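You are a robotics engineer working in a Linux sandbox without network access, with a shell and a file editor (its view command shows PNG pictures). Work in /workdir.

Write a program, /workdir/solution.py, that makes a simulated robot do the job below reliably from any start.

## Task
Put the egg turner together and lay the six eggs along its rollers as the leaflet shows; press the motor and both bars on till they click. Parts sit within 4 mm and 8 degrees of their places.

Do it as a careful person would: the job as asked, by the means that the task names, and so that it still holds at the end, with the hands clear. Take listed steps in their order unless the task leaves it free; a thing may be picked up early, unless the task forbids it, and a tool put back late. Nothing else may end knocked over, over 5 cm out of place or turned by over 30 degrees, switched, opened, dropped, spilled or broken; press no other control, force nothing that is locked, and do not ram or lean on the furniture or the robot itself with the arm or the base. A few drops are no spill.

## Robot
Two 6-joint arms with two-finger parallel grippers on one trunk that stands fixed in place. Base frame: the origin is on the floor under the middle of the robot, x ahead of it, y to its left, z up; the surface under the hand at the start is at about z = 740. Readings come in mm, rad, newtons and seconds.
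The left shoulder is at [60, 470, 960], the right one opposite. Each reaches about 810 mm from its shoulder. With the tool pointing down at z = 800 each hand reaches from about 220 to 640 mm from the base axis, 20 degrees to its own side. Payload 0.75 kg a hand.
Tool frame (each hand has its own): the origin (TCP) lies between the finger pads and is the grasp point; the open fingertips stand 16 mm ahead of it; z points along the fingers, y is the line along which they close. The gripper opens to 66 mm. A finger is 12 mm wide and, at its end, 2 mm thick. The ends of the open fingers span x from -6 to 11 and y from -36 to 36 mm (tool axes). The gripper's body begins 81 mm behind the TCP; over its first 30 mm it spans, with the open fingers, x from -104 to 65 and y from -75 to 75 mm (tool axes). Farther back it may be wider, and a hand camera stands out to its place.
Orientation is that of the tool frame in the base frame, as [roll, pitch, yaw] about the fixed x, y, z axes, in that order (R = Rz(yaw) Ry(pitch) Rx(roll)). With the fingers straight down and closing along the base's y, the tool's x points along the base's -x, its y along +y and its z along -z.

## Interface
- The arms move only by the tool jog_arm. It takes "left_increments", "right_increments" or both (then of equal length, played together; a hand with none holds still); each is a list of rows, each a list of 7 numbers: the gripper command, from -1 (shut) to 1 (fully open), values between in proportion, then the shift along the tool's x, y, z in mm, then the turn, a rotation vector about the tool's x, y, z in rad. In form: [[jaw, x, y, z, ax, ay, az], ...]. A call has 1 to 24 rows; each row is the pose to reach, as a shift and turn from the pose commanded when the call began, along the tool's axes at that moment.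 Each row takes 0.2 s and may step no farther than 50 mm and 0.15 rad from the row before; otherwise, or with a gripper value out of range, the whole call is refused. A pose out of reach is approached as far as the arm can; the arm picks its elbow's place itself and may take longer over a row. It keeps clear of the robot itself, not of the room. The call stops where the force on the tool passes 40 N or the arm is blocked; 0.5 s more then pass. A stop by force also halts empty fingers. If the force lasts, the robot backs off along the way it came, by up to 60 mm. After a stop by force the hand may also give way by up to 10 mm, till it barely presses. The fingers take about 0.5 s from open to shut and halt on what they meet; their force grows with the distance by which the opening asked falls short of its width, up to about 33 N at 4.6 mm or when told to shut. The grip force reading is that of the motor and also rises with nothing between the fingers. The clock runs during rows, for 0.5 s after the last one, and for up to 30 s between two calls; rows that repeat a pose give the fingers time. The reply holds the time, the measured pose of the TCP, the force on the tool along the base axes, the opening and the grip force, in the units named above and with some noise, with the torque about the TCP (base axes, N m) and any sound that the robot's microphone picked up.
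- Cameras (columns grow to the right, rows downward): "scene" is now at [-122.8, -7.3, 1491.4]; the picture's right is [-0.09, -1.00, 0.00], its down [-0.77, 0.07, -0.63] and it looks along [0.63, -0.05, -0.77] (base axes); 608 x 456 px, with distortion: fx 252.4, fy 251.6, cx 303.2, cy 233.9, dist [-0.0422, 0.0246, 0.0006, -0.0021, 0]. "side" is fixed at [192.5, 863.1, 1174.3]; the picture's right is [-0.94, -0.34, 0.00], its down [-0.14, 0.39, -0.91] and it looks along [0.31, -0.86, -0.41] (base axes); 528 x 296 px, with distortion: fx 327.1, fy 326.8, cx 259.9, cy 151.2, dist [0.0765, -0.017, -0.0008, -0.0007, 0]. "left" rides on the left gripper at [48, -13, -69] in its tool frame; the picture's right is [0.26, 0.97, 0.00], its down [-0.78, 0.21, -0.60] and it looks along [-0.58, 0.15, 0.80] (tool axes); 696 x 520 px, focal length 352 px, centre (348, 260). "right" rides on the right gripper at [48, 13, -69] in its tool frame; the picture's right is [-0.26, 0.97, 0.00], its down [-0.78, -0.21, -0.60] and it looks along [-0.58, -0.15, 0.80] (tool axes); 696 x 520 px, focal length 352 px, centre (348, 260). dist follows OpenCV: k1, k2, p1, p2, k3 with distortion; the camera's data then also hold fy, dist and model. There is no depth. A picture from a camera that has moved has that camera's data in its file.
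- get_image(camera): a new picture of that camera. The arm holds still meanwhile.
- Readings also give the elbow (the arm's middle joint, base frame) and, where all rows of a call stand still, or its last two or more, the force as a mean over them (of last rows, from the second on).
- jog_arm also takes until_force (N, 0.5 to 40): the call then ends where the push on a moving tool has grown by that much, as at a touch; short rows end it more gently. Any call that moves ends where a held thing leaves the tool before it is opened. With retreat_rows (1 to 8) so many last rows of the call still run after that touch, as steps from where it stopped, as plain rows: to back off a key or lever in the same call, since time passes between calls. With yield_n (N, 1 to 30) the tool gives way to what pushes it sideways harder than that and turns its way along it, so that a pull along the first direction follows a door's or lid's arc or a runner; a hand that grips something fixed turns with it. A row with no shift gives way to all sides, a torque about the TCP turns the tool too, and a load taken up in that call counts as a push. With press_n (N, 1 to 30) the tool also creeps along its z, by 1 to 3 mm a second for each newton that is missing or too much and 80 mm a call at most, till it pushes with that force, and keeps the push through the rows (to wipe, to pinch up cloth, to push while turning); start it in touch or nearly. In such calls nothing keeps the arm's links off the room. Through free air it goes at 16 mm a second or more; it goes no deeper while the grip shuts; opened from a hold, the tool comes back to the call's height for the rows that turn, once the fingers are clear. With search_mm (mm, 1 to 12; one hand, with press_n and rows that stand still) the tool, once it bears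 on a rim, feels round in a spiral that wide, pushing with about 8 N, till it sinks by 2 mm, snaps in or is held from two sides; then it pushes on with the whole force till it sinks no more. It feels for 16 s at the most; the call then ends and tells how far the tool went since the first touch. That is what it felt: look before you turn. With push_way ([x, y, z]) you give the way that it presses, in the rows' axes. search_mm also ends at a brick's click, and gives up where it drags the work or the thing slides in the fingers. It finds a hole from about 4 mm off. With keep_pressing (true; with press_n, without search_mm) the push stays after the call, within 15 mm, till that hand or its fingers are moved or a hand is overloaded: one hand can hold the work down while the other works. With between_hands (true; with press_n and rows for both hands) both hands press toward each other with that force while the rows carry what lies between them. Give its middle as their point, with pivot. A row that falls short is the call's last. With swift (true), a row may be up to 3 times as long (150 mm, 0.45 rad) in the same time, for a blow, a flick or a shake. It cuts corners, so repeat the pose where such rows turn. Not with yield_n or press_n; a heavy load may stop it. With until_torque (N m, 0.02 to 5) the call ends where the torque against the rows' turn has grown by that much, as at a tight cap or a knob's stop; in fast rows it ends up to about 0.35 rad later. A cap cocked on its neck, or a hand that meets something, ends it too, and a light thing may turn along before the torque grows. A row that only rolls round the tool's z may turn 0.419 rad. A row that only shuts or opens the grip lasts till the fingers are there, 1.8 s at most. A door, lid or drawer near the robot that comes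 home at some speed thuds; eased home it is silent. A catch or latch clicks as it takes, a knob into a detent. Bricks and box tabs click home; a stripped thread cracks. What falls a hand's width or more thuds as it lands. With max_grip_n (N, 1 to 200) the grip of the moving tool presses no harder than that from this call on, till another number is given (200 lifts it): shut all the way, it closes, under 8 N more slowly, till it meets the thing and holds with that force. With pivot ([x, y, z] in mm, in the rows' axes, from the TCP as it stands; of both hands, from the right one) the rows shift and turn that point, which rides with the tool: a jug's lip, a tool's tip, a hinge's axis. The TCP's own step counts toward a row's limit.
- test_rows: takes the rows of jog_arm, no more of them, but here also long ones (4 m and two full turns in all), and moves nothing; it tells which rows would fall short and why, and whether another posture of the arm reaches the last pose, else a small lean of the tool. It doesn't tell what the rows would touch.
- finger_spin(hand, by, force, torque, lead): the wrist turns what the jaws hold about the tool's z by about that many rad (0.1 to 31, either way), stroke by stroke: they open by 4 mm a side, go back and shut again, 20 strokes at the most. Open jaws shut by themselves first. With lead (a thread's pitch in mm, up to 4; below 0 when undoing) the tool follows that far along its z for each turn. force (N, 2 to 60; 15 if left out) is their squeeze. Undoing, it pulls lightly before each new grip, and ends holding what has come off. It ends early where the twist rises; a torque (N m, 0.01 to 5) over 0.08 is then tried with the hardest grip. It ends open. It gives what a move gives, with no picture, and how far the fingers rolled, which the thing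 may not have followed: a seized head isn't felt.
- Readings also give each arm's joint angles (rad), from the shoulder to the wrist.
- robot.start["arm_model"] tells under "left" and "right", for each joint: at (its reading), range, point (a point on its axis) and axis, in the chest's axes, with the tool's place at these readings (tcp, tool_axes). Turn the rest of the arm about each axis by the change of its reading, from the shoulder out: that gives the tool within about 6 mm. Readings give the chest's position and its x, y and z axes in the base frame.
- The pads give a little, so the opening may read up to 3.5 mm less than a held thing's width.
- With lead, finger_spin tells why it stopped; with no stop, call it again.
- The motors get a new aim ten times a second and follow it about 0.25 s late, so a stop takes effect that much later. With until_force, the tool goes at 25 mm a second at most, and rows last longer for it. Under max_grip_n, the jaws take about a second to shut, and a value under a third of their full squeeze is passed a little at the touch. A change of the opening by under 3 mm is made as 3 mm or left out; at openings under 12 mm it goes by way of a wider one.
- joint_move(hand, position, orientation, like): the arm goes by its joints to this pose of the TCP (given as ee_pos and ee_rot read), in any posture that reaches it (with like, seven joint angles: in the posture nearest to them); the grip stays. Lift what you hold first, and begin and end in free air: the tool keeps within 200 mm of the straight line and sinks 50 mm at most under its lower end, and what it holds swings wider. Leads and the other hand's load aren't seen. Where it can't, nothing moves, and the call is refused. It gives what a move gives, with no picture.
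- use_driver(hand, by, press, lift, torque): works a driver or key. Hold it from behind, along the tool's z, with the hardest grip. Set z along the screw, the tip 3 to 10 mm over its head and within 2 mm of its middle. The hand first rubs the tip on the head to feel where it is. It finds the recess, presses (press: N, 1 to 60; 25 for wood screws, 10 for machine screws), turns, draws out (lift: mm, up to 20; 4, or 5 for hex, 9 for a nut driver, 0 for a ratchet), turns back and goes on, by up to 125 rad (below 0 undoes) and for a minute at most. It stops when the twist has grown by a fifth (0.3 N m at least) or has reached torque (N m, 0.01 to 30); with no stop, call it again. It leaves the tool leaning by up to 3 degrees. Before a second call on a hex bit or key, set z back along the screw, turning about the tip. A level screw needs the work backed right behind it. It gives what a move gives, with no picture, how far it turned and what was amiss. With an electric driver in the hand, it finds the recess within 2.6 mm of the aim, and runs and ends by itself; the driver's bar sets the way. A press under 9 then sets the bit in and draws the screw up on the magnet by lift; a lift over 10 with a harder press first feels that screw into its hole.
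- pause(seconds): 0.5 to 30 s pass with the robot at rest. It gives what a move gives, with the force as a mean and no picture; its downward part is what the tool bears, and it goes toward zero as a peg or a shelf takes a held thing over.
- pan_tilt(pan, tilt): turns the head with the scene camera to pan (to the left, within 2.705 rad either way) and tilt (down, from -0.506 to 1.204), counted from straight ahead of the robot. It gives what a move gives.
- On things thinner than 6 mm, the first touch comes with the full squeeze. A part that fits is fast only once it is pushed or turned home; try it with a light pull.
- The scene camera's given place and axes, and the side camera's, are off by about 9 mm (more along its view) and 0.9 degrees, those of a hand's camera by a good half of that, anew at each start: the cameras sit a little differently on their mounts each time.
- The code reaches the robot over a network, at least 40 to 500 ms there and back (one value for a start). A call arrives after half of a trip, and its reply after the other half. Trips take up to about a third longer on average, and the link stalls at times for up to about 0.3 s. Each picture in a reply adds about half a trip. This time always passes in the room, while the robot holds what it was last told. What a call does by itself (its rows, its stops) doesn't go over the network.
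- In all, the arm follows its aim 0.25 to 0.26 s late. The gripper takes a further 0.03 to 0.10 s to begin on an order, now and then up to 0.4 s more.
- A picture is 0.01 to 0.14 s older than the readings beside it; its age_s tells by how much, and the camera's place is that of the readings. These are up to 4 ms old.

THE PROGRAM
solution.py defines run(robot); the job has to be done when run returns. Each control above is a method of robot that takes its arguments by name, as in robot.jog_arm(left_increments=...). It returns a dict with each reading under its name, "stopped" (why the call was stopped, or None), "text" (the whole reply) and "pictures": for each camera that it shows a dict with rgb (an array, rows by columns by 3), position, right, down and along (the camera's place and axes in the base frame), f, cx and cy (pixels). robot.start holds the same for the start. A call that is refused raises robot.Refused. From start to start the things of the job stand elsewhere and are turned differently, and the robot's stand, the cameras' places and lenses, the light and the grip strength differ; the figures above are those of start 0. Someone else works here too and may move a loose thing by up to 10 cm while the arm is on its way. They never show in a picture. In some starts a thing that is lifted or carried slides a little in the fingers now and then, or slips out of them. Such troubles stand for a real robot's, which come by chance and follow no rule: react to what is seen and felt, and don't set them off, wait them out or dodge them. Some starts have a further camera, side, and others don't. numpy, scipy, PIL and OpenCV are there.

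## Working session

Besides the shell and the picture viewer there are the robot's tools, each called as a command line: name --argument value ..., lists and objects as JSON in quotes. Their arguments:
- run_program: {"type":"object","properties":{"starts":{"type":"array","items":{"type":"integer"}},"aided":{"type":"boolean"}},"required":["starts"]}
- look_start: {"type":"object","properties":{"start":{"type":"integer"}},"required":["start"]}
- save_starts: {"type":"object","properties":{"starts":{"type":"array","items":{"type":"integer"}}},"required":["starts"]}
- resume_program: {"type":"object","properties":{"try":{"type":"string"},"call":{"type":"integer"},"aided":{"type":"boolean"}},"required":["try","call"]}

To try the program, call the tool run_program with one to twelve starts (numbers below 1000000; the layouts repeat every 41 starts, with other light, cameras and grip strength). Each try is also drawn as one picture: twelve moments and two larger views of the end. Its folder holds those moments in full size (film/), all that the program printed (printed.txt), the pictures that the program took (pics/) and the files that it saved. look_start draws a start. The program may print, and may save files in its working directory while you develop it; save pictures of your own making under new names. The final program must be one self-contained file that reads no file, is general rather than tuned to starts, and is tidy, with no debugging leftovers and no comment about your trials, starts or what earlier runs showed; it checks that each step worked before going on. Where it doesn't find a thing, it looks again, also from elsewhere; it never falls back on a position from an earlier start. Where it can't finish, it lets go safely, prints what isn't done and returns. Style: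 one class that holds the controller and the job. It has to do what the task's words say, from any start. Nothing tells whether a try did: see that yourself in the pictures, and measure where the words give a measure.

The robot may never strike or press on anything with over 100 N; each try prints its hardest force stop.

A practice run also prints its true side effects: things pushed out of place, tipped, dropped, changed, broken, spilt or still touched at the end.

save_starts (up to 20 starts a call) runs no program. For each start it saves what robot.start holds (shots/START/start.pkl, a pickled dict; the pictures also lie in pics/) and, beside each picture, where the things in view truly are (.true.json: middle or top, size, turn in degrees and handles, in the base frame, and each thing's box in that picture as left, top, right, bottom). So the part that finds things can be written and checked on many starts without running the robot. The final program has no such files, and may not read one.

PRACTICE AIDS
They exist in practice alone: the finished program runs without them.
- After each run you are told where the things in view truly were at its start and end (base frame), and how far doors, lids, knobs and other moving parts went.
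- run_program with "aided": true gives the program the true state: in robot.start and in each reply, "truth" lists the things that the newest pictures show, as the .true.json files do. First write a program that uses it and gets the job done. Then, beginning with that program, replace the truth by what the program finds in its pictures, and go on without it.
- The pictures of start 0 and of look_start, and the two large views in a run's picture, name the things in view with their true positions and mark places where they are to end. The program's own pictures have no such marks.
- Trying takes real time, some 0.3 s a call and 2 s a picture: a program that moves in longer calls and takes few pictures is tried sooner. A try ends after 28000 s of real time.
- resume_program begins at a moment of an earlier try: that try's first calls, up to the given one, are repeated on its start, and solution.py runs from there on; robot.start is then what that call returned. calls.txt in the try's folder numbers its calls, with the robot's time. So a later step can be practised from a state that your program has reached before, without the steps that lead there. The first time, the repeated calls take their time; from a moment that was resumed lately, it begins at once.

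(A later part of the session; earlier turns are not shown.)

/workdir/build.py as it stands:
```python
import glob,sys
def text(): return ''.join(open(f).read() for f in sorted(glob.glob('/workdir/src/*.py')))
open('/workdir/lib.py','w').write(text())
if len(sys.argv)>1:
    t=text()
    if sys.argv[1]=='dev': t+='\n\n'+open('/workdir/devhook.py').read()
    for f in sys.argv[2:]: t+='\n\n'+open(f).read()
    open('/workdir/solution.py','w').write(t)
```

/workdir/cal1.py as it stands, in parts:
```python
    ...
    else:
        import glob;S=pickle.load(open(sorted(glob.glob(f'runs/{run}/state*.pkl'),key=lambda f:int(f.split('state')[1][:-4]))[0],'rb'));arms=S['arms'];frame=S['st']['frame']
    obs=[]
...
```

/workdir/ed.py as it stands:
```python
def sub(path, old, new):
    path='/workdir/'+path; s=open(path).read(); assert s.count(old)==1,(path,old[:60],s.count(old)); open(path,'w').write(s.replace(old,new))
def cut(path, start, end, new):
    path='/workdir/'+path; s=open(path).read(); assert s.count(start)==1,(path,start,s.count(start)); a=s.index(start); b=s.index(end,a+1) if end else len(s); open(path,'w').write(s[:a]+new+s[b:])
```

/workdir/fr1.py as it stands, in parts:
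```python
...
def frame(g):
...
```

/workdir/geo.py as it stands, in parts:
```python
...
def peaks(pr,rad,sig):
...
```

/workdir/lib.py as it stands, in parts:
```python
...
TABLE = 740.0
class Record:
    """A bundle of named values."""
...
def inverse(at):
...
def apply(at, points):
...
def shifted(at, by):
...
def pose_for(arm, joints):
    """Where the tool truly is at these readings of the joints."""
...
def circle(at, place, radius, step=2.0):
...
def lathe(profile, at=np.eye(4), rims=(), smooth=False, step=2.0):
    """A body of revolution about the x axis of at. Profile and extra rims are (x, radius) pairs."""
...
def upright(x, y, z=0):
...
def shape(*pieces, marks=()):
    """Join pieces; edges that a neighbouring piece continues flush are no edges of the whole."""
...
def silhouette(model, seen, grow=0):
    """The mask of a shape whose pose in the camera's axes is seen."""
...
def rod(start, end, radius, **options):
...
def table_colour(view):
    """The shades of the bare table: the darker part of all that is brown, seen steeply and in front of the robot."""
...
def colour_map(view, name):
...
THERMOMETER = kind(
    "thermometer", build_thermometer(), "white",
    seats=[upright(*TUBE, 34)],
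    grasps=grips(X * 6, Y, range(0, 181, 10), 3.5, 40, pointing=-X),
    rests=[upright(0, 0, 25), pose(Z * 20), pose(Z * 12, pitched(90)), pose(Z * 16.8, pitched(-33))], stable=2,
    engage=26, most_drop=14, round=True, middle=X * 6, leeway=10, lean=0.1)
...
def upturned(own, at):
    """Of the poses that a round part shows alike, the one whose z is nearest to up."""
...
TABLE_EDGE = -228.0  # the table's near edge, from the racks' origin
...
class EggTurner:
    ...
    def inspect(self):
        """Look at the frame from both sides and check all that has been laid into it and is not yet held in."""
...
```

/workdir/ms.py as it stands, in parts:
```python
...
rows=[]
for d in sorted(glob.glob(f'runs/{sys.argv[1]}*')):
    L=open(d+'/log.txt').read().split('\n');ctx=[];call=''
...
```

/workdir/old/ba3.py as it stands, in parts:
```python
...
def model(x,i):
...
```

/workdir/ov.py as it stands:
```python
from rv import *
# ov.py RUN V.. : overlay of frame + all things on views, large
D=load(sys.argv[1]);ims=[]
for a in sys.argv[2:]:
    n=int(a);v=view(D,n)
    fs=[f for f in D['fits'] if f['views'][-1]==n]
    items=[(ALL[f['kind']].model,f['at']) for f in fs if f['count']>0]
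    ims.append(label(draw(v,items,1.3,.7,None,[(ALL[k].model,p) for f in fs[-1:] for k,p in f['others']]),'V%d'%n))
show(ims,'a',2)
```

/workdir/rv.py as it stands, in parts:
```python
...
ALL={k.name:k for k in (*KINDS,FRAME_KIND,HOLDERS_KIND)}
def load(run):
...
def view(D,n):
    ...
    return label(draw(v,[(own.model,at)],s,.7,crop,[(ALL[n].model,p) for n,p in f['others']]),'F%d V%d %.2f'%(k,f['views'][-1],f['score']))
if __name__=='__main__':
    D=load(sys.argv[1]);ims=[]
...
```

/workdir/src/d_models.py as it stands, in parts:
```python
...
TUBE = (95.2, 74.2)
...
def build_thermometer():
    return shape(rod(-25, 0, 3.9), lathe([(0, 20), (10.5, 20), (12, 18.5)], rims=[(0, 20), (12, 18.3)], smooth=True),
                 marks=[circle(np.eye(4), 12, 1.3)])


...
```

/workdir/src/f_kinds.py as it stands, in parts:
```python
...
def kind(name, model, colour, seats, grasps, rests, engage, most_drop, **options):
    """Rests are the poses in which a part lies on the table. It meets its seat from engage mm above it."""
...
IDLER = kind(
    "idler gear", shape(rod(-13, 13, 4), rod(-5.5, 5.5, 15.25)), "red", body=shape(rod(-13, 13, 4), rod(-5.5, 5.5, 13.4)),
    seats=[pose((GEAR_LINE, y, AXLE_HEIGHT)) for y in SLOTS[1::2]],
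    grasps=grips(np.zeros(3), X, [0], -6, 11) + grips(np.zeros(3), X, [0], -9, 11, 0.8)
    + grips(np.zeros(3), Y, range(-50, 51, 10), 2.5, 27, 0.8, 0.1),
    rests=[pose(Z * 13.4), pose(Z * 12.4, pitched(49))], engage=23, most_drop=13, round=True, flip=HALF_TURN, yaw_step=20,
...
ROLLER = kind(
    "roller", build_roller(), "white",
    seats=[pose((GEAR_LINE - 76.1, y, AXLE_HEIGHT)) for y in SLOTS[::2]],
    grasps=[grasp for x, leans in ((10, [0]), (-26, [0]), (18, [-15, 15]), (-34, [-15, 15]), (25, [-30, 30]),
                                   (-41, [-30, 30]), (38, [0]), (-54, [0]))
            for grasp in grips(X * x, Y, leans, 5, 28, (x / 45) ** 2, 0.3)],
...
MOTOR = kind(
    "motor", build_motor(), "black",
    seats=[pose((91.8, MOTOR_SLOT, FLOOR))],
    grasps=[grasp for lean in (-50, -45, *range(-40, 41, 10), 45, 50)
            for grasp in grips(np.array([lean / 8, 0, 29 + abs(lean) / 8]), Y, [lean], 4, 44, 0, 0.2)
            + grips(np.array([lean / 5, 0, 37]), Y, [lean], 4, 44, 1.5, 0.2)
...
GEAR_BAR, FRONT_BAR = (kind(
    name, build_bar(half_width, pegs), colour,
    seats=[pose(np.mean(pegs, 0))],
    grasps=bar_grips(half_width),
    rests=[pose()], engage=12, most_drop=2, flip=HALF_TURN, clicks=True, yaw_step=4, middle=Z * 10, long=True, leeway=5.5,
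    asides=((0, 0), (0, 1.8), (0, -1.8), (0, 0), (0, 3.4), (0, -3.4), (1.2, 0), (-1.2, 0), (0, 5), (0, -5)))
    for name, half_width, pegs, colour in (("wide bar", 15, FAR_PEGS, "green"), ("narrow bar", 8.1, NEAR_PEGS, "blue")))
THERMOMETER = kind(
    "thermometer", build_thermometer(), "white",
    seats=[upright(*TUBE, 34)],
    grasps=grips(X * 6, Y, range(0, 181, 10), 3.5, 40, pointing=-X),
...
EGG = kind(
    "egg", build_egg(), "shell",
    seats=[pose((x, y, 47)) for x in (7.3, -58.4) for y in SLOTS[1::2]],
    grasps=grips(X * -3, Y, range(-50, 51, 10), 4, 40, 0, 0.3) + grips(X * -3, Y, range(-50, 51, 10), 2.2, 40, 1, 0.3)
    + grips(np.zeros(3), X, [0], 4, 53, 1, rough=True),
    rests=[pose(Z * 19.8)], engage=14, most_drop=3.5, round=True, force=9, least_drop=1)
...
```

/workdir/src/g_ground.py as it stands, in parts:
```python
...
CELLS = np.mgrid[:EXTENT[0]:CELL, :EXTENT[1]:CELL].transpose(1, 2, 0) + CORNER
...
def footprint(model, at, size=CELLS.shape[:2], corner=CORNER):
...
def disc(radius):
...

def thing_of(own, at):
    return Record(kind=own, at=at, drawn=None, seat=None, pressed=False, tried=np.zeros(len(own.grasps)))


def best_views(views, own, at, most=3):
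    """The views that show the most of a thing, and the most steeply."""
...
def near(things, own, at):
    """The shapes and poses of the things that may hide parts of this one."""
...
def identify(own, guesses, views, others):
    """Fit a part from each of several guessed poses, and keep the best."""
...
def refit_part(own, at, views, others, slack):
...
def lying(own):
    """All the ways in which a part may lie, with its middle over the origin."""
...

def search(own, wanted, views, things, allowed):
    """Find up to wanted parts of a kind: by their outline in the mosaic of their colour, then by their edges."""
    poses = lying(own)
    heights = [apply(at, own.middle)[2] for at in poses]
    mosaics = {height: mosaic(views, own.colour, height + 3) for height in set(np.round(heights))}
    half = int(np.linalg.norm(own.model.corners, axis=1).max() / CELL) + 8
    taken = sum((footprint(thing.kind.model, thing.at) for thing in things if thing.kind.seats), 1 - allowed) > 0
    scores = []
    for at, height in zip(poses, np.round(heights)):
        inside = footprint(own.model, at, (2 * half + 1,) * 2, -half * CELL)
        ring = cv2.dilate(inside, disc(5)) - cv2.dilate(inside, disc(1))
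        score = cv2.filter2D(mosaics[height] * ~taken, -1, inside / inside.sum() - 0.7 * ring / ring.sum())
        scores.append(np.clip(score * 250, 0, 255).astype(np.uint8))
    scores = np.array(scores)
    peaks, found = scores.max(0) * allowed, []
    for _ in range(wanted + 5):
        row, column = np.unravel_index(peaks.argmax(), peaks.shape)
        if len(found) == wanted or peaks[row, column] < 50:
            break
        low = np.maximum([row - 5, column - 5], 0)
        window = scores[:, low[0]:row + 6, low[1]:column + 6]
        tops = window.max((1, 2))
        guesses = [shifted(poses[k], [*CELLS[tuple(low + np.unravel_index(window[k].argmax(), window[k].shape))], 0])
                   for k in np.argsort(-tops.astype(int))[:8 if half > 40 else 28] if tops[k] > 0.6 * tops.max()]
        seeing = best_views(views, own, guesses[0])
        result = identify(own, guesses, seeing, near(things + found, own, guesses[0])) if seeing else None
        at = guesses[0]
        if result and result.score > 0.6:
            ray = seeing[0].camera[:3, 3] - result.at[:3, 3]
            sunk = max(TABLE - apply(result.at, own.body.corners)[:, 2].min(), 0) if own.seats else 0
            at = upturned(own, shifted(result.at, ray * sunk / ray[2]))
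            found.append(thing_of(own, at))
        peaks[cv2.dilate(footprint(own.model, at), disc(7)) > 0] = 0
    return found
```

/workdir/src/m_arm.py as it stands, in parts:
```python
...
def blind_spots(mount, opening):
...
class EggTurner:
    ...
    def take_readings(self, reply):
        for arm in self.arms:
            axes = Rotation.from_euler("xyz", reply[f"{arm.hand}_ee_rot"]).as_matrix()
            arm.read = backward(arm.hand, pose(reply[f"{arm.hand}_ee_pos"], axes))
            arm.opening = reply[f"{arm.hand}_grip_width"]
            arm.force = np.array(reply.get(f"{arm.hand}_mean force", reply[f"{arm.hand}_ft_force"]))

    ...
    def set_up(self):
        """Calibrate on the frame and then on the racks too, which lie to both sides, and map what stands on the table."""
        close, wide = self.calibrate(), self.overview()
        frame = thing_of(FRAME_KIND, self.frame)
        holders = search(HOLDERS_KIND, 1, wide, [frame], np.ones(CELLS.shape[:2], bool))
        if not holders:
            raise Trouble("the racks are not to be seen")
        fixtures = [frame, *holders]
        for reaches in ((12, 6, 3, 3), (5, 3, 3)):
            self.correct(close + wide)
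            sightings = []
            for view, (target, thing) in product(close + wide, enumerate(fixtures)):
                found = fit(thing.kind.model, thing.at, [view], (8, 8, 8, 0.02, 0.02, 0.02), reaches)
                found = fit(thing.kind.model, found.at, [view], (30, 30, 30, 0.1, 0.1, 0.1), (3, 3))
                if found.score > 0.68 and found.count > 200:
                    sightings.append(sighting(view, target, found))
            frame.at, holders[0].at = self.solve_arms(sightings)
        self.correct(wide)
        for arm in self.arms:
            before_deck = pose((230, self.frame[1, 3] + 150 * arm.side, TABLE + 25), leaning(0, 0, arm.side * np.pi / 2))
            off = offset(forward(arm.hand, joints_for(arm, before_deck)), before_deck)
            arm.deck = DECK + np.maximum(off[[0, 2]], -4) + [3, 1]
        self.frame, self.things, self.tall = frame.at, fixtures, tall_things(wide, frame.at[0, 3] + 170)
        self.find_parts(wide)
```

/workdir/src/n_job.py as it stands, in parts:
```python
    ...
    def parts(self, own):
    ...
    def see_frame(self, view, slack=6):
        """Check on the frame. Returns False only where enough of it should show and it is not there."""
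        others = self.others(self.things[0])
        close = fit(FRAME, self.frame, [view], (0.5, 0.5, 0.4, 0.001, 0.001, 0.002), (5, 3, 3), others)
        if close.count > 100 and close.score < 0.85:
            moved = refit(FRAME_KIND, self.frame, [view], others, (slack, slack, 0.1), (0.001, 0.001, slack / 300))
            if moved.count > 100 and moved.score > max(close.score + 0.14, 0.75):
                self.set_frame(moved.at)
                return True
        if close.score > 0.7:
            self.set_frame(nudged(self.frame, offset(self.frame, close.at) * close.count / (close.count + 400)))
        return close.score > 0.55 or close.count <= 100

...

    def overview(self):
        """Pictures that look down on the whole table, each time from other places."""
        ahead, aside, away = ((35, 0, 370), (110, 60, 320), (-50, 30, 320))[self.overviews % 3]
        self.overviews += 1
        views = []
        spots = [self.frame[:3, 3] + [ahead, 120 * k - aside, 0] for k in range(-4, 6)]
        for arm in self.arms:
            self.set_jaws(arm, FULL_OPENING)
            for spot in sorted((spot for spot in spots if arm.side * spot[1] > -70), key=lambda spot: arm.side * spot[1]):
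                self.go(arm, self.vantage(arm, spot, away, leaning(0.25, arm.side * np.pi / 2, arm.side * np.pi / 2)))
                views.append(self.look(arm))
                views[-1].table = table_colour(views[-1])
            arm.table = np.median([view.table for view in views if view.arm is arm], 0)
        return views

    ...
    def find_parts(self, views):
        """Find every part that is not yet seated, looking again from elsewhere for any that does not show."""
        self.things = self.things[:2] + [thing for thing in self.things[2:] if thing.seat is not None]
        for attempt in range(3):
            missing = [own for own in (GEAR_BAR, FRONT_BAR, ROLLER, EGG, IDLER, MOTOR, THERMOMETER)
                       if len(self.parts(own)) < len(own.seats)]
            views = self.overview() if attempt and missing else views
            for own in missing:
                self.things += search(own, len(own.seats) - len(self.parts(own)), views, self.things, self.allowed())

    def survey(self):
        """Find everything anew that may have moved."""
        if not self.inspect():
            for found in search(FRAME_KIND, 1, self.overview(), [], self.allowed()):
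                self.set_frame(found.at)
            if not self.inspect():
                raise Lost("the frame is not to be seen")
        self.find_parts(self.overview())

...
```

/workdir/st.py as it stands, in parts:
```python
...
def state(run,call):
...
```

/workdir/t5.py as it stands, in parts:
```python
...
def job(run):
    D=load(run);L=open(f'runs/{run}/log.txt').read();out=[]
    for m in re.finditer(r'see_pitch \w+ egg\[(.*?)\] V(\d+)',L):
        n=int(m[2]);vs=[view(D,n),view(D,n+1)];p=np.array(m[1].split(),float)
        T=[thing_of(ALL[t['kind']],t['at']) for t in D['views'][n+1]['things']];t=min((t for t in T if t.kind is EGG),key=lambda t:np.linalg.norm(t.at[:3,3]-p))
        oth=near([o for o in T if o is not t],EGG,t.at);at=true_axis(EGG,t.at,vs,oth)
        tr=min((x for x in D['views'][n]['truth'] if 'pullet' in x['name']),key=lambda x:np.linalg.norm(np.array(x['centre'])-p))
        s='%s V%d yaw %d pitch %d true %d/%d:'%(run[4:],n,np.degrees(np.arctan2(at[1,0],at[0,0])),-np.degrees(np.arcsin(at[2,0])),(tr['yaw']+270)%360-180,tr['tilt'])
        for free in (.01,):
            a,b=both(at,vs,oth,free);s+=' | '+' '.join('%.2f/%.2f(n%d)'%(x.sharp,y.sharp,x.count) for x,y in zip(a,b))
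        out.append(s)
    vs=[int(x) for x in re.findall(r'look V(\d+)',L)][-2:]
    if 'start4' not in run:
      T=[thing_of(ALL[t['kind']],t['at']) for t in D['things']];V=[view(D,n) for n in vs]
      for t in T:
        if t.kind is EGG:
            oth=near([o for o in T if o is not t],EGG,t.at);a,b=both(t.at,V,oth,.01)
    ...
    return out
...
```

View /workdir/v/a.png

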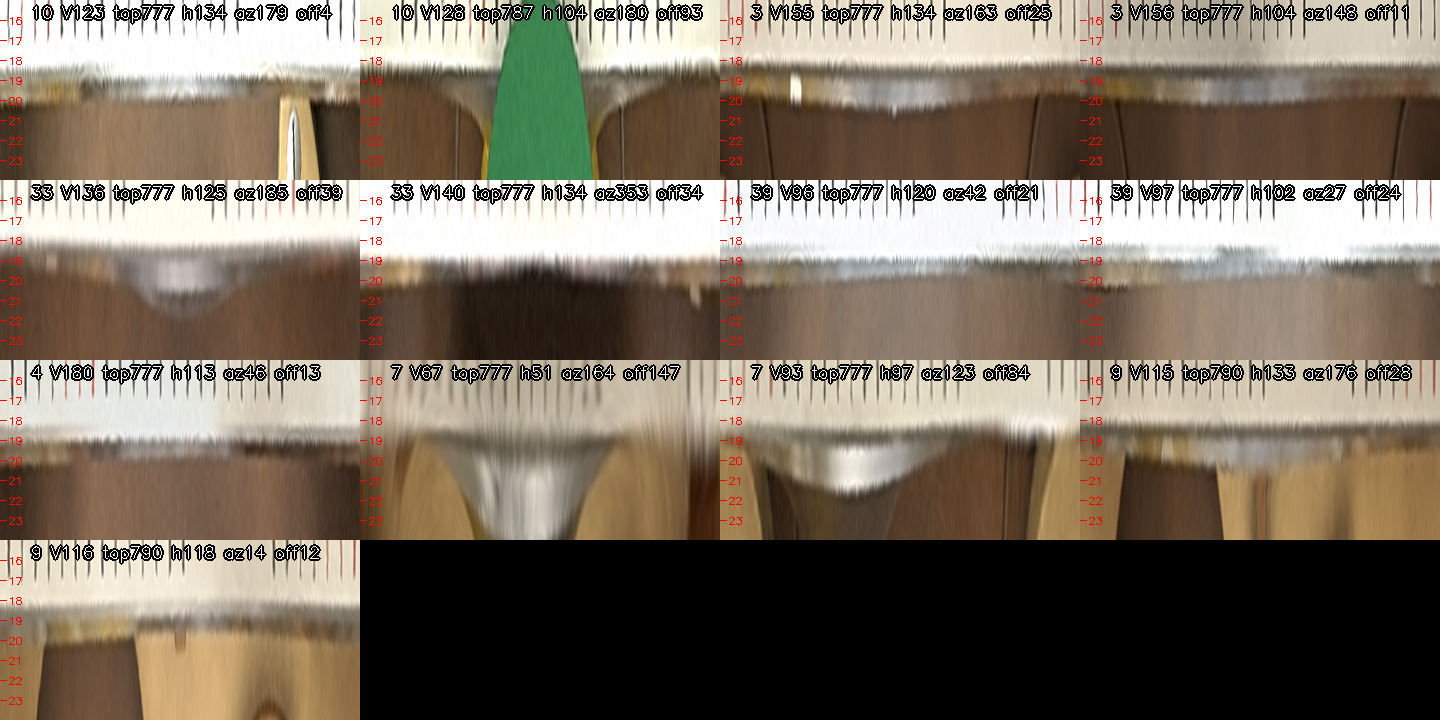

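```bash
cd /workdir && cat > t9.py <<'EOF'
from rv import *
import glob
def mk(rims,prof=[(0,20),(11,20),(12,19)]): return shape(rod(-25,0,3.9),lathe(prof,rims=rims,smooth=True,step=1.0),marks=[circle(np.eye(4),12,1.3)])
M={'old':THERMOMETER.model,'18.7':mk([(0,20),(12,18.7)]),'18.7+20':mk([(0,20),(11,20),(12,18.7)]),'18.6+20':mk([(0,20),(11,20),(12,18.6)]),'both+20':mk([(0,20),(11,20),(12,18.4),(12,19)])}
E={k:[] for k in M};S={k:[] for k in M}
for run in sorted(glob.glob('runs/033*')+glob.glob('runs/028*')):
    run=run[5:]
    try: D=load(run)
    except Exception: continue
    last=-1
    for k,f in enumerate(D['fits']):
        if f['kind']!='thermometer' or f['score']<.6 or f['at'][2,0]<.95: continue
        d=D['views'][f['views'][-1]]
        if d['held'] or len(f['views'])>1 or f['views'][-1]==last or not d.get('truth'): continue
        T=[t for t in d['truth'] if 'thermo' in t['name']]
        if not T or T[0]['tilt']>1: continue
        last=f['views'][-1];z=T[0]['centre'][2]+6.5+.7;v=view(D,last)
        others=[(ALL[n].model,p) for n,p in f['others']]
        for n,m in M.items():
            own=Record(**{**vars(THERMOMETER),'model':m});r=refit_part(own,f['start'],[v],others,4);E[n].append(r.at[2,3]-z);S[n].append(r.score)
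for n in M: print(n,'mean %.1f sd %.1f max %.1f'%(np.mean(E[n]),np.std(E[n]),np.abs(E[n]).max()),'score %.2f min %.2f'%(np.mean(S[n]),np.min(S[n])),np.round(E[n]).astype(int))
EOF
python t9.py
```

```text
old mean 0.6 sd 1.9 max 5.3 score 0.96 min 0.87 [ 2  2  4  1 -1 -1 -1 -1 -1 -1 -1  2  0  1  4  4 -2  0  0  0 -1  0  1  0  0  0  3  4  0 -1 -2  2  4  1  1  1  0 -1 -2  2  2  0  0  3  3  1 -1 -1  4  3 -1  0 -1  2  4  3
  2  0 -1  1  1 -1  1  0 -5  0 -1  0  0  0]
18.7 mean -0.9 sd 1.8 max 5.7 score 0.95 min 0.84 [ 1  0  2  0 -1 -2 -3 -2 -3 -2 -2  0  0 -1  2  2 -5 -3 -2 -1 -3 -2 -1 -2  0 -1  1  3  0 -2 -3  1  2 -1  0  1 -2 -3 -4  0  1 -1 -1  1  1  0 -1 -3  1  1 -2 -1 -2  0  1  1
  2  0 -3  0  0 -2 -1 -2 -6 -2 -4 -2 -2 -2]
18.7+20 mean -1.0 sd 1.4 max 5.5 score 0.86 min 0.60 [ 0  1  2  0 -1 -2 -3 -2 -3 -2 -2  0  0 -1  1  1 -4 -1 -1 -2 -3 -1  0 -1  0 -2  1  0  0 -1 -3 -1  1 -1 -1  0  0  0 -1 -1  0 -1 -1 -1  2 -1  0 -3  1  1 -1 -1 -3  0  1  0
  2  0 -2  0  0 -2 -2 -4 -5 -1 -1 -2 -4 -3]
18.6+20 mean -0.8 sd 1.5 max 5.3 score 0.87 min 0.60 [ 0  1  1  0 -1 -2 -2 -2 -2 -2 -2  0  0 -1  2  2 -4  0 -1 -1 -2  0  0 -1  0 -2  1  0  0 -3 -3  0  1 -1 -1  0  0  0 -1 -1  0 -1 -1 -1  2 -1 -1 -3  1  1 -1 -1 -2  0  2  0
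  2 -1 -3  0  0 -1 -1 -4 -5  0 -1 -1 -4 -3]
both+20 mean -0.8 sd 1.4 max 5.7 score 0.81 min 0.65 [ 1  0  2  0 -1 -2 -3 -2 -3 -2 -3  0  0 -1  1  1 -2  0 -1 -2 -2 -1  0 -1  0 -2  1  1  0 -1 -3  0  2 -1  0  0  0  0 -1  0  0 -1 -1  0  3 -1 -1 -4  1  1 -1 -1 -2  0  1  0
  1 -1 -3  0  0 -1 -1 -3 -6  0 -1 -1 -2 -3]
```

```bash
cd /workdir && python - <<'EOF'
from ed import *
sub('src/d_models.py',"lathe([(0, 20), (10.5, 20), (12, 18.5)], rims=[(0, 20), (12, 18.3)], smooth=True)","lathe([(0, 20), (11, 20), (12, 19)], rims=[(0, 20), (12, 18.7)], smooth=True)")
sub('src/f_kinds.py',"seats=[upright(*TUBE, 34)]","seats=[upright(*TUBE, 35.6)]")
EOF
python build.py; cat > sv.py <<'EOF'
# survey test on saved overviews:  python sv.py RUNGLOB [kind]
from rv import *
import glob,lib,st,re
KEY={'egg':'pullet','wide bar':'wide','narrow bar':'narrow'}
def overviews(run):
    D=load(run);L=open(f'runs/{run}/log.txt').read()
    calls=sorted(int(f.split('state')[1][:-4]) for f in glob.glob(f'runs/{run}/state*'))
    s=st.state(run,calls[0]);arms={a.hand:a for a in s.arms}
    for m in re.finditer(r'-> \[(V\d+(?:,V\d+)+)\]',L):
        ns=[int(x[1:]) for x in m[1].split(',')]
        if len(ns)<9 or ns[0]==0: continue
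        vs=[view(D,n) for n in ns]
        for v in vs:
            d=D['views'][v.n];v.arm=arms[v.hand];v.camera=pose_for(v.arm,d['read'])@v.arm.mount;v.blocked=blind_spots(v.arm.mount,66)
            v.table=d['table'];v.table=table_colour(v)
        last=D['views'][ns[-1]]['things']
        things=[thing_of(t.kind,t.at) for t in s.things[:2]]
        for t in last[2:]:
            if t['seat'] is not None: things.append(thing_of(ALL[t['kind']],t['at']));things[-1].seat=t['seat']
        truth={}
        for n in ns:
            for i,t in enumerate(D['views'][n]['truth'] or []):
                if not any(u['name']==t['name'] and np.linalg.norm(np.subtract(u['centre'],t['centre']))<8 for u in truth.values()): truth[len(truth)]=t
        yield ns[0],vs,things,s,list(truth.values())
def allowed(s,things):
    x,y=things[1].at[:2,3]
    return (s.tall==0)&(CELLS[...,0]>x+TABLE_EDGE-12)&(np.abs(CELLS[...,1]-y)<680)
def err(t,truth):
    c=apply(t.at,(t.kind.model.corners.min(0)+t.kind.model.corners.max(0))/2)
    ts=[u for u in truth if KEY.get(t.kind.name,t.kind.name) in u['name']]
    return min([np.linalg.norm((c-u['centre'])[:2]) for u in ts],default=-1)
if __name__=='__main__':
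  for run in sorted(glob.glob(f'runs/{sys.argv[1]}')):
    run=run[5:]
    for n,vs,things,s,truth in overviews(run):
        out=[];t0=time.time()
        for own in (GEAR_BAR,FRONT_BAR,ROLLER,EGG,IDLER,MOTOR,THERMOMETER):
            want=len(own.seats)-sum(t.kind is own for t in things)
            if not want: continue
            f=lib.search(own,want,vs,things,allowed(s,things));things+=f
            e=[err(t,truth) for t in f]
            if len(f)<want or max(e,default=0)>12: out.append('%s %d/%d %s'%(own.name,len(f),want,[(int(x),t.at[:3,3].round().tolist()) for x,t in zip(e,f) if x>12]))
        print(run,'V%d'%n,out or 'ok','%.0fs'%(time.time()-t0),flush=True)
EOF
(python sv.py '033_start[3479]' > /tmp/a.txt & python sv.py '033_start??' > /tmp/b.txt; wait; cat /tmp/a.txt /tmp/b.txt)
```

```text
033_start3 V12 ok 14s
033_start3 V52 ['wide bar 0/1 []', 'narrow bar 0/1 []'] 12s
033_start3 V63 ok 13s
033_start3 V134 ok 4s
033_start4 V12 ok 12s
033_start4 V58 ['wide bar 0/1 []', 'egg 5/6 []', 'thermometer 1/1 [(597, [683.0, 5.0, 764.0])]'] 10s
033_start4 V69 ok 9s
033_start4 V84 ok 9s
033_start4 V116 ['wide bar 0/1 []', 'narrow bar 0/1 []', 'egg 6/6 [(464, [360.0, 181.0, 760.0])]', 'thermometer 1/1 [(596, [680.0, 8.0, 758.0])]'] 8s
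033_start4 V127 ok 7s
033_start4 V168 ok 4s
033_start7 V12 ['egg 6/6 [(13, [652.0, -229.0, 760.0]), (12, [621.0, -89.0, 760.0]), (12, [429.0, -235.0, 760.0]), (12, [511.0, -115.0, 768.0]), (13, [479.0, -334.0, 760.0]), (12, [321.0, -93.0, 760.0])]', 'motor 1/1 [(12, [386.0, -366.0, 742.0])]', 'thermometer 1/1 [(16, [404.0, -79.0, 765.0])]'] 13s
033_start9 V12 ok 14s
033_start9 V38 ['narrow bar 0/1 []', 'egg 6/6 [(168, [314.0, -98.0, 760.0]), (280, [312.0, 28.0, 761.0])]', 'motor 1/1 [(28, [330.0, -312.0, 742.0])]', 'thermometer 1/1 [(15, [417.0, -237.0, 767.0])]'] 13s
033_start9 V49 ok 13s
033_start9 V161 ok 1s
033_start10 V13 ok 13s
033_start10 V99 ['thermometer 1/1 [(571, [676.0, 35.0, 759.0])]'] 4s
033_start10 V112 ok 3s
033_start21 V12 ok 13s
033_start21 V74 ['wide bar 0/1 []', 'narrow bar 0/1 []'] 6s
033_start21 V86 ok 5s
033_start33 V12 ok 13s
033_start33 V72 ['wide bar 0/1 []', 'egg 6/6 [(359, [303.0, 257.0, 760.0])]', 'thermometer 1/1 [(487, [277.0, 124.0, 758.0])]'] 6s
033_start33 V83 ok 6s
033_start33 V124 ok 3s
033_start39 V12 ok 12s
033_start39 V100 ok 3s
033_start39 V114 ok 4s
```

```bash
cd /workdir && cat > sv2.py <<'EOF'
from sv import *
import inspect
src=inspect.getsource(lib.search).replace("len(found) == wanted or ","").replace("found.append(thing_of(own, at))","found.append(thing_of(own, at));found[-1].info=(peaks[row,column],result.score,fill(own,result.at,seeing[0],near(things, own, at)),result.sharp,result.count)").replace("wanted + 5","wanted + 3")
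def fill(own,at,v,others):
    m=(silhouette(own.model,inverse(v.camera)@at)>0)&(v.blocked==0)
    return colour_map(v,own.colour)[m].mean() if m.any() else 0
exec(src)
rows=[]
for run in sorted(glob.glob(f'runs/{sys.argv[1]}')):
    run=run[5:]
    for n,vs,things,s,truth in overviews(run):
        for own in (GEAR_BAR,FRONT_BAR,ROLLER,EGG,IDLER,MOTOR,THERMOMETER):
            want=len(own.seats)-sum(t.kind is own for t in things)
            if not want: continue
            f=search(own,want,vs,things,allowed(s,things));k=0
            for t in f:
                ok=err(t,truth)<30;rows.append((own.name,ok,run,n,t.at[:3,3],*t.info))
                if ok and k<want: things.append(t);k+=1
pickle.dump(rows,open(sys.argv[2],'wb'))
EOF
(python sv2.py '033_start[3479]' /tmp/a.pkl & python sv2.py '033_start??' /tmp/b.pkl; wait); python - <<'EOF'
import pickle,numpy as np
np.set_printoptions(precision=2,suppress=True,linewidth=200)
R=pickle.load(open('/tmp/a.pkl','rb'))+pickle.load(open('/tmp/b.pkl','rb'))
for name in sorted({r[0] for r in R}):
    for ok in (True,False):
        A=np.array([r[5:] for r in R if r[0]==name and r[1]==ok],float)
        if len(A): print(name,ok,len(A),*[np.percentile(A[:,k],[0,5,50,95,100]) for k in range(4)])
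EOF
```

```text
egg True 165 [ 84.  116.4 189.  221.  233. ] [0.68 0.9  1.   1.   1.  ] [0.43 0.49 0.79 0.93 0.95] [0.38 0.66 0.87 0.97 0.98]
egg False 8 [50.   50.   56.5  69.55 72.  ] [0.6  0.61 0.66 0.81 0.81] [0.21 0.21 0.3  0.36 0.38] [0.3  0.31 0.4  0.49 0.51]
idler gear True 31 [ 52.   59.5 207.  223.  227. ] [0.62 0.69 0.87 0.91 0.96] [0.28 0.36 0.87 0.95 0.97] [0.36 0.38 0.5  0.67 0.69]
idler gear False 4 [52.   52.3  58.   66.25 67.  ] [0.6  0.61 0.63 0.72 0.73] [0.12 0.12 0.18 0.19 0.19] [0.35 0.35 0.37 0.38 0.38]
motor True 19 [149.  150.8 184.  222.1 223. ] [0.62 0.83 0.89 0.95 0.97] [0.62 0.63 0.82 0.93 0.95] [0.43 0.52 0.69 0.76 0.77]
motor False 1 [116. 116. 116. 116. 116.] [0.85 0.85 0.85 0.85 0.85] [0.99 0.99 0.99 0.99 0.99] [0.5 0.5 0.5 0.5 0.5]
narrow bar True 24 [ 59.    78.8  223.   233.85 237.  ] [0.61 0.66 0.98 1.   1.  ] [0.41 0.59 0.91 0.98 0.99] [0.13 0.23 0.83 0.96 0.98]
roller True 57 [146.  186.2 209.  218.  219. ] [0.83 0.85 0.91 0.93 0.97] [0.58 0.77 0.9  0.94 0.95] [0.54 0.57 0.66 0.72 0.76]
thermometer True 24 [188.  190.9 222.5 242.1 243. ] [0.63 0.75 0.87 0.94 0.94] [0.63 0.68 0.88 0.93 0.99] [0.3  0.36 0.62 0.75 0.76]
thermometer False 19 [139.  139.9 148.  156.4 160. ] [0.6  0.61 0.64 0.71 0.75] [0.34 0.36 0.67 0.71 0.72] [0.28 0.29 0.37 0.58 0.66]
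wide bar True 16 [ 89.   163.25 227.5  238.25 239.  ] [0.77 0.86 0.98 0.99 0.99] [0.61 0.75 0.92 0.97 0.97] [0.47 0.7  0.87 0.94 0.96]
wide bar False 7 [50.  56.3 92.  97.4 98. ] [0.63 0.63 0.68 0.86 0.9 ] [0.63 0.63 0.83 0.9  0.9 ] [0.18 0.19 0.25 0.77 0.77]
```

```bash
cd /workdir && python - <<'EOF'
from ed import *
cut('src/g_ground.py','def search(','    poses = lying(own)','''def search(own, wanted, views, things, allowed, least=SURE):
    """Find up to wanted parts of a kind: by their outline in the mosaic of their colour, then by their edges."""
''')
cut('src/g_ground.py','    peaks, found = scores.max(0)',None,'''    peaks, found = scores.max(0) * allowed, {}
    for _ in range(wanted + 5):
        row, column = np.unravel_index(peaks.argmax(), peaks.shape)
        if sum(worth > SURE for worth in found.values()) == wanted or peaks[row, column] < 250 * least:
            break
        low = np.maximum([row - 5, column - 5], 0)
        window = scores[:, low[0]:row + 6, low[1]:column + 6]
        tops = window.max((1, 2))
        guesses = [shifted(poses[k], [*CELLS[tuple(low + np.unravel_index(window[k].argmax(), window[k].shape))], 0])
                   for k in np.argsort(-tops.astype(int))[:8 if half > 40 else 28] if tops[k] > 0.6 * tops.max()]
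        seeing = best_views(views, own, guesses[0])
        result = identify(own, guesses, seeing, near([*things, *found], own, guesses[0])) if seeing else None
        at = guesses[0]
        if result and result.score * peaks[row, column] > 250 * least:
            ray = seeing[0].camera[:3, 3] - result.at[:3, 3]
            sunk = max(TABLE - apply(result.at, own.body.corners)[:, 2].min(), 0) if own.seats else 0
            at = upturned(own, shifted(result.at, ray * sunk / ray[2]))
            found[thing_of(own, at)] = result.score * peaks[row, column] / 250
        peaks[cv2.dilate(footprint(own.model, at), disc(7)) > 0] = 0
    return sorted(found, key=found.get, reverse=True)[:wanted]
''')
sub('src/g_ground.py','''def thing_of(''','''SURE, LIKELY = 0.5, 0.2  # how well colour and edges together must bear out a find


def thing_of(''')
sub('src/m_arm.py',"np.ones(CELLS.shape[:2], bool))","np.ones(CELLS.shape[:2], bool), LIKELY)")
sub('src/n_job.py',"self.overview(), [], self.allowed()):","self.overview(), [], self.allowed(), LIKELY):")
cut('src/n_job.py','    def overview(self):','        for arm in self.arms:','''    def overview(self, ahead=35, away=370):
        """Pictures that look down on the whole table, each time from other places."""
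        aside, views = 40 * (self.overviews % 3), []
        self.overviews += 1
        spots = [self.frame[:3, 3] + [ahead, 120 * k - aside, 0] for k in range(-4, 6)]
''')
cut('src/n_job.py','        for attempt in range(3):\n            missing','    def survey','''        for elsewhere, least in ((None, SURE), ((-50, 320), SURE), ((110, 320), LIKELY)):
            missing = [own for own in (GEAR_BAR, FRONT_BAR, ROLLER, EGG, IDLER, MOTOR, THERMOMETER)
                       if len(self.parts(own)) < len(own.seats)]
            views = views + self.overview(*elsewhere) if elsewhere and missing else views
            for own in missing:
                self.things += search(own, len(own.seats) - len(self.parts(own)), views, self.things, self.allowed(), least)

''')
EOF
python build.py; Q=1 W=170 ./lg.sh 033_start33 294 407 | grep -v '^->' | head -24
```

```text
PLAN at call 294 motor move(right motor[575.1 -126. 741.2] [507.1 -45.4 748. ] g53 c3.7 pick1.4 o46 place1.4 l0.5) seat0 0.1s
F61 frame V63 s0.79 n906 [-0.5 1. 0.1] [-0. -0. -0.1]
F62 motor V63 s0.91 n295 [0.1 0.9 -0.6] [0.7 -0.6 0.2]
F63 motor V63 s0.91 n295 [0.1 0.9 -0.6] [0.7 -0.6 0.2]
SEEN True motor[575. -125.2 740. ] x [-0.51, -0.86, -0.0] seat None TRUE [580, -119, 761] yaw 149 tilt 0
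F64 motor V64 s0.85 n585 [-0. 0.2 1.4] [0.1 -0.4 -0. ]
SEEN True motor[574.9 -125.1 740.1] x [-0.51, -0.86, -0.0] seat None TRUE [580, -119, 761] yaw 149 tilt 0
lower -> 1.15
#305 jog_arm r 1 F [-8.2 -6.3 1.6] w 33.4 29.2 
F65 motor V65 s0.92 n205 [-0. -0.2 1.8] [0.2 -0.3 -0.1]
F66 frame V65 s0.70 n198 [0.2 -0.3 0. ] [0. -0.1 -0.1]
F67 motor V66 s0.92 n205 [0.1 0. 0. ] [0. -0.1 0. ]
F68 frame V66 s0.65 n158 [-0. 0.1 0. ] [-0. -0. -0.3]
F69 frame V66 s0.63 n140 [2.2 2.3 0. ] [0. -0. -2.7]
!! the frame is not where it was
!! STEP Lost the frame is not where it was 
put_aside right (t=663)
F70 motor V67 s0.92 n205 [0.1 0.1 0.1] [-0.1 -0.2 0. ]
F71 motor V68 s0.92 n206 [0.1 -0. 0. ] [-0. -0.1 0. ]
lower -> 0.42
F72 motor V69 s0.89 n278 [-0.5 -0.4 0.1] [-0.3 -0.3 -0.1]
SEEN True motor[411.6 -468. 740. ] x [-0.0, 1.0, -0.0] seat None TRUE [409, -482, 761] yaw 0 tilt 0
survey (t=696)
inspect (t=696)
```

```bash
cd /workdir && python ov.py 033_start33 65 66; grep -n "see_frame V66" -B6 -A3 runs/033_start33/log.txt | sed 's/  */ /g' | head -30
```

```text
1096- glide right <[507.1 -57. 833.2] t19> (t=659)
1097- #314 jog_arm r 4 F [-0.9 -0.2 1.2] w 33.4 29.3 
1098- miss [0.2 0.4 1.1] [ 0.4 -6.3 1.1]
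1099- look V66
1100- see_held right V66 (t=660)
1101- refit F67 motor V66 s0.92 n205 [0.1 0. 0. ] [ 0. -0.1 0. ]
1102: see_frame V66 (t=660)
1103- refit F68 frame V66 s0.65 n158 [-0. 0.1 0. ] [-0. -0. -0.3]
1104- -> False
1105: see_frame V66 15 (t=660)
1106- refit F69 frame V66 s0.63 n140 [2.2 2.3 0. ] [ 0. -0. -2.7]
1107- -> False
1108- !! the frame is not where it was
```

View /workdir/v/a.png

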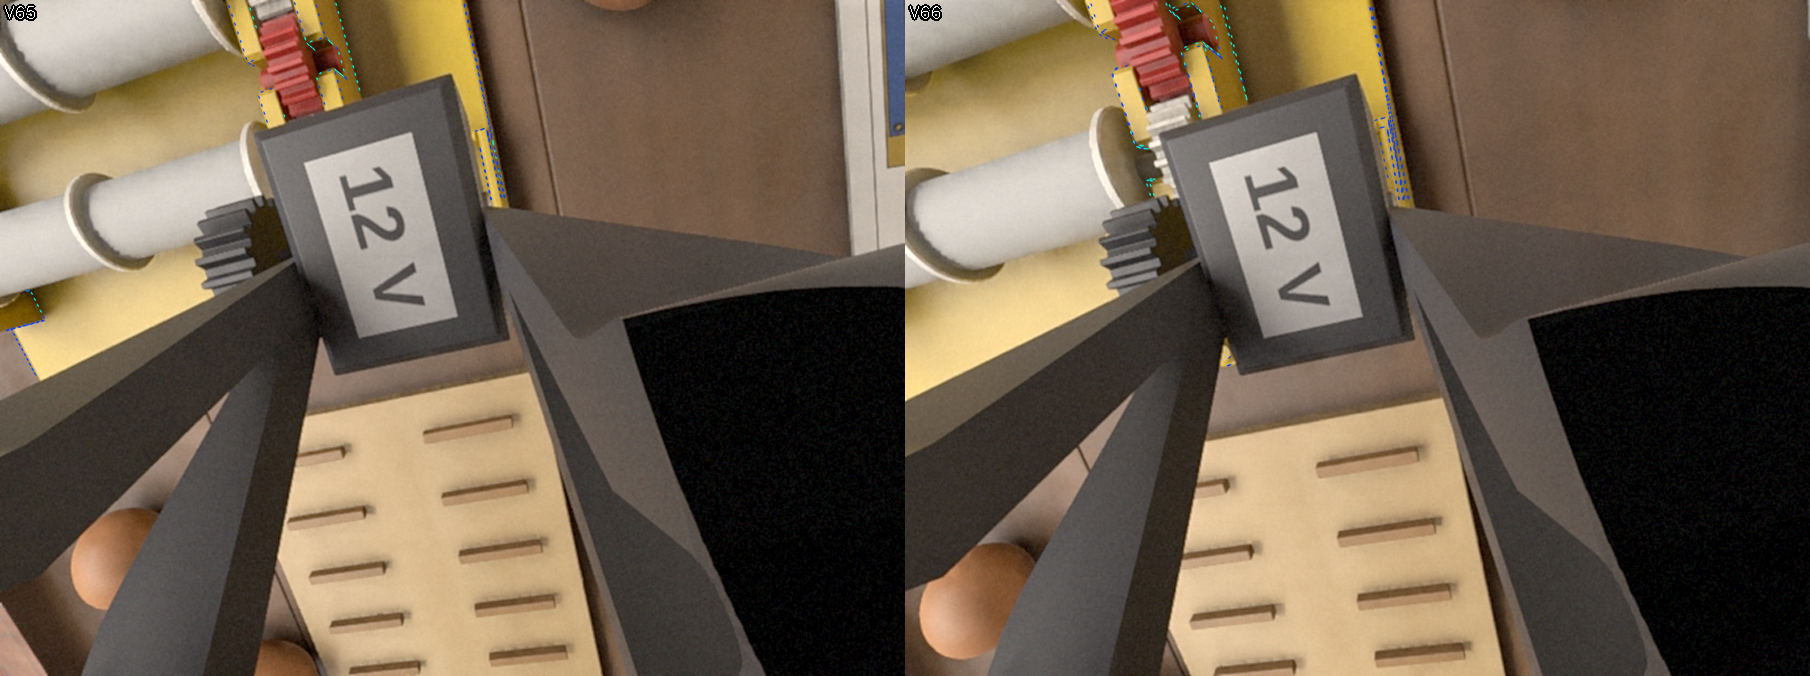

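```bash
cd /workdir && python - <<'EOF'
from ed import *
sub('src/n_job.py',"return close.score > 0.55 or close.count <= 100","return close.score > 0.5 or close.count < 200")
EOF
f(){ Q= W=210 ./lg.sh $1 $2 $3 | grep -v '^->' | sed '/^press/,$d' | sed 's/t \[[^;]*; //g; s/g \[\([^]]*\)\] \[[^;]*; /(\1)/g' | cut -c1-190; echo; }; f 033_start39 359 427; f 033_start39 427 497; f 033_start33 462 519
```

```text
PLAN at call 359 wide bar move(right wide bar[242.8 -214.3 740.2] [476. -103.3 784.3] g128 c4.3 pick0.1 o42 place0.3 l0.5) seat0 0.1s
refit F74 frame V75 s0.80 n586 [0.6 -0.1 -0. ] [0. -0. 0.1]
F75 egg V75 s1.00 n72 [0.4 0.5 -1.1] [-0. -0. -0.8]
SEEN True egg[314. -298.9 760.1] x [0.65, -0.76, -0.0] seat None TRUE [314, -297, 760] yaw -138 tilt 0 pitch 0
F76 wide bar V75 s1.00 n387 [0.5 0.2 0.7] [-0.1 0.1 0. ]
F77 wide bar V75 s1.00 n387 [0.5 0.2 0.7] [-0.1 0.1 0. ]
SEEN True wide bar[243.4 -214.1 740. ] x [1.0, 0.02, -0.0] seat None TRUE [243, -214, 747] yaw -88 tilt 0
(-0.4 -0.3 0.1)refit F78 wide bar V76 s1.00 n244 [-0.2 -0.6 1.2] [-0. 0.5 0.1]
SEEN True wide bar[243.2 -214.1 740.3] x [1.0, 0.02, -0.01] seat None TRUE [243, -214, 747] yaw -88 tilt 0
line_up right <[243.4 -210.6 772.1] t0> [[3.5 0. 16. ]] 1.00 (t=772)
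(-0.8 -0.2 0.8)lower (0.3 0.2 0.1)-> 0.12
#370 jog_arm r 1 F [0. 0.6 5.5] w 28.9 32.9 
F79 wide bar V77 s1.00 n210 [-0.2 -1.4 1.5] [-0.1 0.6 -0.1]
(0.8 0.5 -1.2)(0.2 -0.3 -0.3)(-0.6 0.7 -2.3)refit F80 wide bar V78 s1.00 n210 [0. -0.3 -0.1] [0.3 -0.3 -0.1]
refit F81 wide bar V79 s0.98 n211 [0.1 0.5 -0.1] [0. 0. -0.]
line_up right <[476. -99.6 821.2] t1> arr 0.70 (t=803)
(0.7 0.7 0.2)(-0.3 -0.4 -1.2)lower (-0. 1.1 10. )-> 10.05
(0.2 -1.1 -1.9)refit F82 wide bar V80 s1.00 n211 [-0.1 -0. 0.1] [-0.5 0.1 -0. ]
line_up right <[476.1 -98. 821.1] t1> arr 0.70 (t=811)
(-0.8 -0.9 -1. )(-0. 0.2 -1.2)lower (1.2 1.1 11.3)-> 11.29
(-0.7 -0.1 -3. )refit F83 wide bar V81 s0.99 n210 [0.1 -0.6 -0. ] [-0.6 0.1 0.1]
line_up right <[475.9 -101.8 821.2] t1> arr 0.70 (t=820)
(0.1 1.1 -0. )(-0.1 -0. -0.2)lower (-0.3 1.9 2.8)(-0.2 2. 4.6)-> 1.80
(-0.4 -0.2 0.8)refit F84 wide bar V82 s1.00 n241 [-0.4 -0.4 2.3] [-0. -0. -0.1]
SEEN True wide bar[476. -103.1 784.4] x [1.0, -0.01, -0.0] seat 0 TRUE [474, -100, 793] yaw -90 tilt 0

PLAN at call 427 narrow bar move(left narrow bar[254.6 178.8 740.3] [313.7 -87.1 776.5] g5 c1.7 pick1.1 o28 place0.6 l0.5) seat0 0.1s
refit F85 narrow bar V86 s0.98 n321 [1.4 -2. 3.3] [-0.1 -1.3 -0.2]
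F86 narrow bar V86 s0.98 n321 [1.4 -2. 3.3] [-0.1 -1.3 -0.2]
SEEN True narrow bar[256. 176.7 740. ] x [-1.0, 0.09, -0.0] seat None 
(-0.9 0.6 -0.4)refit F87 narrow bar V87 s0.89 n219 [-0.3 -1.1 1.3] [-0.4 -0.3 -0.1]
SEEN True narrow bar[256. 176.8 740. ] x [-1.0, 0.09, 0.0] seat None 
line_up left <[255.9 176.1 773.1] t10> [[3.5 0. 16. ]] 1.00 (t=922)
(0.7 -1. 0.6)(0.8 -1. 1.5)(-0.1 0.3 -0.4)lower (-1. 1.2 -0.8)-> -0.81
#441 jog_arm l 1 F [-1.4 2. 3.5] w 14.8 32.8 
F88 narrow bar V88 s0.91 n144 [0. -1.5 1.5] [-0.3 -0. 0.3]
(-0.3 1. -1.6)(-0.1 1.1 -1.9)(-0.6 1.7 -5.4)refit F89 narrow bar V89 s0.85 n144 [0. -2. -0.3] [-0.2 0.3 -0.2]
refit F90 narrow bar V90 s0.88 n144 [0. -2. -0.5] [-0.3 0.6 -0.1]
line_up left <[313.1 -87.1 809.7] t9> arr 0.70 (t=946)
(0.3 0.1 -1.4)lower (0.5 -0.6 8.8)-> 8.79
(-0. 0.2 -0.3)refit F91 narrow bar V91 s0.92 n143 [-0.1 -2.9 -0.3] [-0.5 0.5 -0.2]
line_up left <[312.9 -85.5 810. ] t8> arr 0.70 (t=953)
(-0.1 -1.2 2.4)(-0.6 0.9 -2.4)(-0.5 0.6 -1. )(-0. 0. -0.4)lower (-0.3 -1.1 1.4)g [-0.1 -1.2 2.7] [-1.1 -0.3 -0.4];
(0.4 0.7 1.4)refit F92 narrow bar V92 s1.00 n212 [0.4 2.5 4.8] [0. -1.8 0.2]
SEEN True narrow bar[314.4 -87.3 776.4] x [1.0, -0.01, 0.03] seat 0 

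PLAN at call 462 wide bar move(left wide bar[248.9 25.1 740.5] [473.1 52.7 784.3] g64 c1.7 pick0.1 o42 place0.3 l0.5) seat0 0.1s
refit F95 frame V102 s0.86 n523 [1.1 -0.7 0. ] [-0. 0. 0.1]
F96 thermometer V102 s0.32 n110 [-1.5 -0.2 0.7] [-1. -8.3 3. ]
SEEN False thermometer[276.6 124.3 757.5] x [-0.81, 0.09, 0.58] seat None TRUE [289, -364, 758] yaw -102 tilt 0
F97 wide bar V102 s1.00 n368 [0.5 -0.2 1.7] [-0.1 -1.6 -0.1]
F98 wide bar V102 s1.00 n368 [0.5 -0.2 1.7] [-0.1 -1.6 -0.1]
SEEN True wide bar[249.4 24.8 742.2] x [-0.99, 0.11, -0.02] seat None TRUE [250, 24, 747] yaw 83 tilt 0
(-0.6 -0.1 -0.1)refit F99 wide bar V103 s0.98 n285 [-1.2 0.5 -0.2] [-0.1 -0.5 -0.1]
SEEN True wide bar[248.1 25. 742. ] x [-0.99, 0.12, -0.03] seat None TRUE [250, 24, 747] yaw 83 tilt 0
line_up left <[252.8 69.7 776. ] t30> [[3.5 0. 16. ]] 1.00 (t=1012)
(0. 0. -0.5)lower (-0.2 -0.6 -0.8)-> -0.78
#475 jog_arm l 1 F [-1.2 1.7 2.3] w 29.0 28.8 
F100 wide bar V104 s0.97 n151 [-0.2 -0.6 -0.3] [-0.2 0.8 -0. ]
(-0.9 1.2 -3.2)(-0.3 0.7 -1.2)(0.8 0.1 0.3)refit F101 wide bar V105 s0.97 n149 [-0.1 0.1 0. ] [-0. 0.6 -0. ]
refit F102 wide bar V106 s0.94 n149 [0. -0.2 -0. ] [0.1 0. -0. ]
line_up left <[472.6 96.6 819.6] t29> arr 0.70 (t=1031)
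(0.1 1. -1.9)(0.2 0.7 -0.2)(-0.5 0.2 -0.5)lower (0.6 -0.8 9.1)-> 9.10
(0.3 0.8 -1.2)refit F103 wide bar V107 s0.98 n145 [0. 0.3 -0.3] [0.5 -0. 0.1]
line_up left <[472.5 98.6 819.6] t30> arr 0.70 (t=1040)
(-0. 0.1 -0.5)lower (-0.8 -0.9 0.7)(-0.4 -1.4 1.4)-> 0.71
(0.6 0.5 0.7)refit F104 wide bar V108 s1.00 n267 [-0.4 -0.1 2. ] [0.2 -0.3 0.2]
SEEN True wide bar[472.6 52.3 786.3] x [1.0, 0.01, 0.01] seat 0 TRUE [474, 50, 793] yaw 90 tilt 0
```

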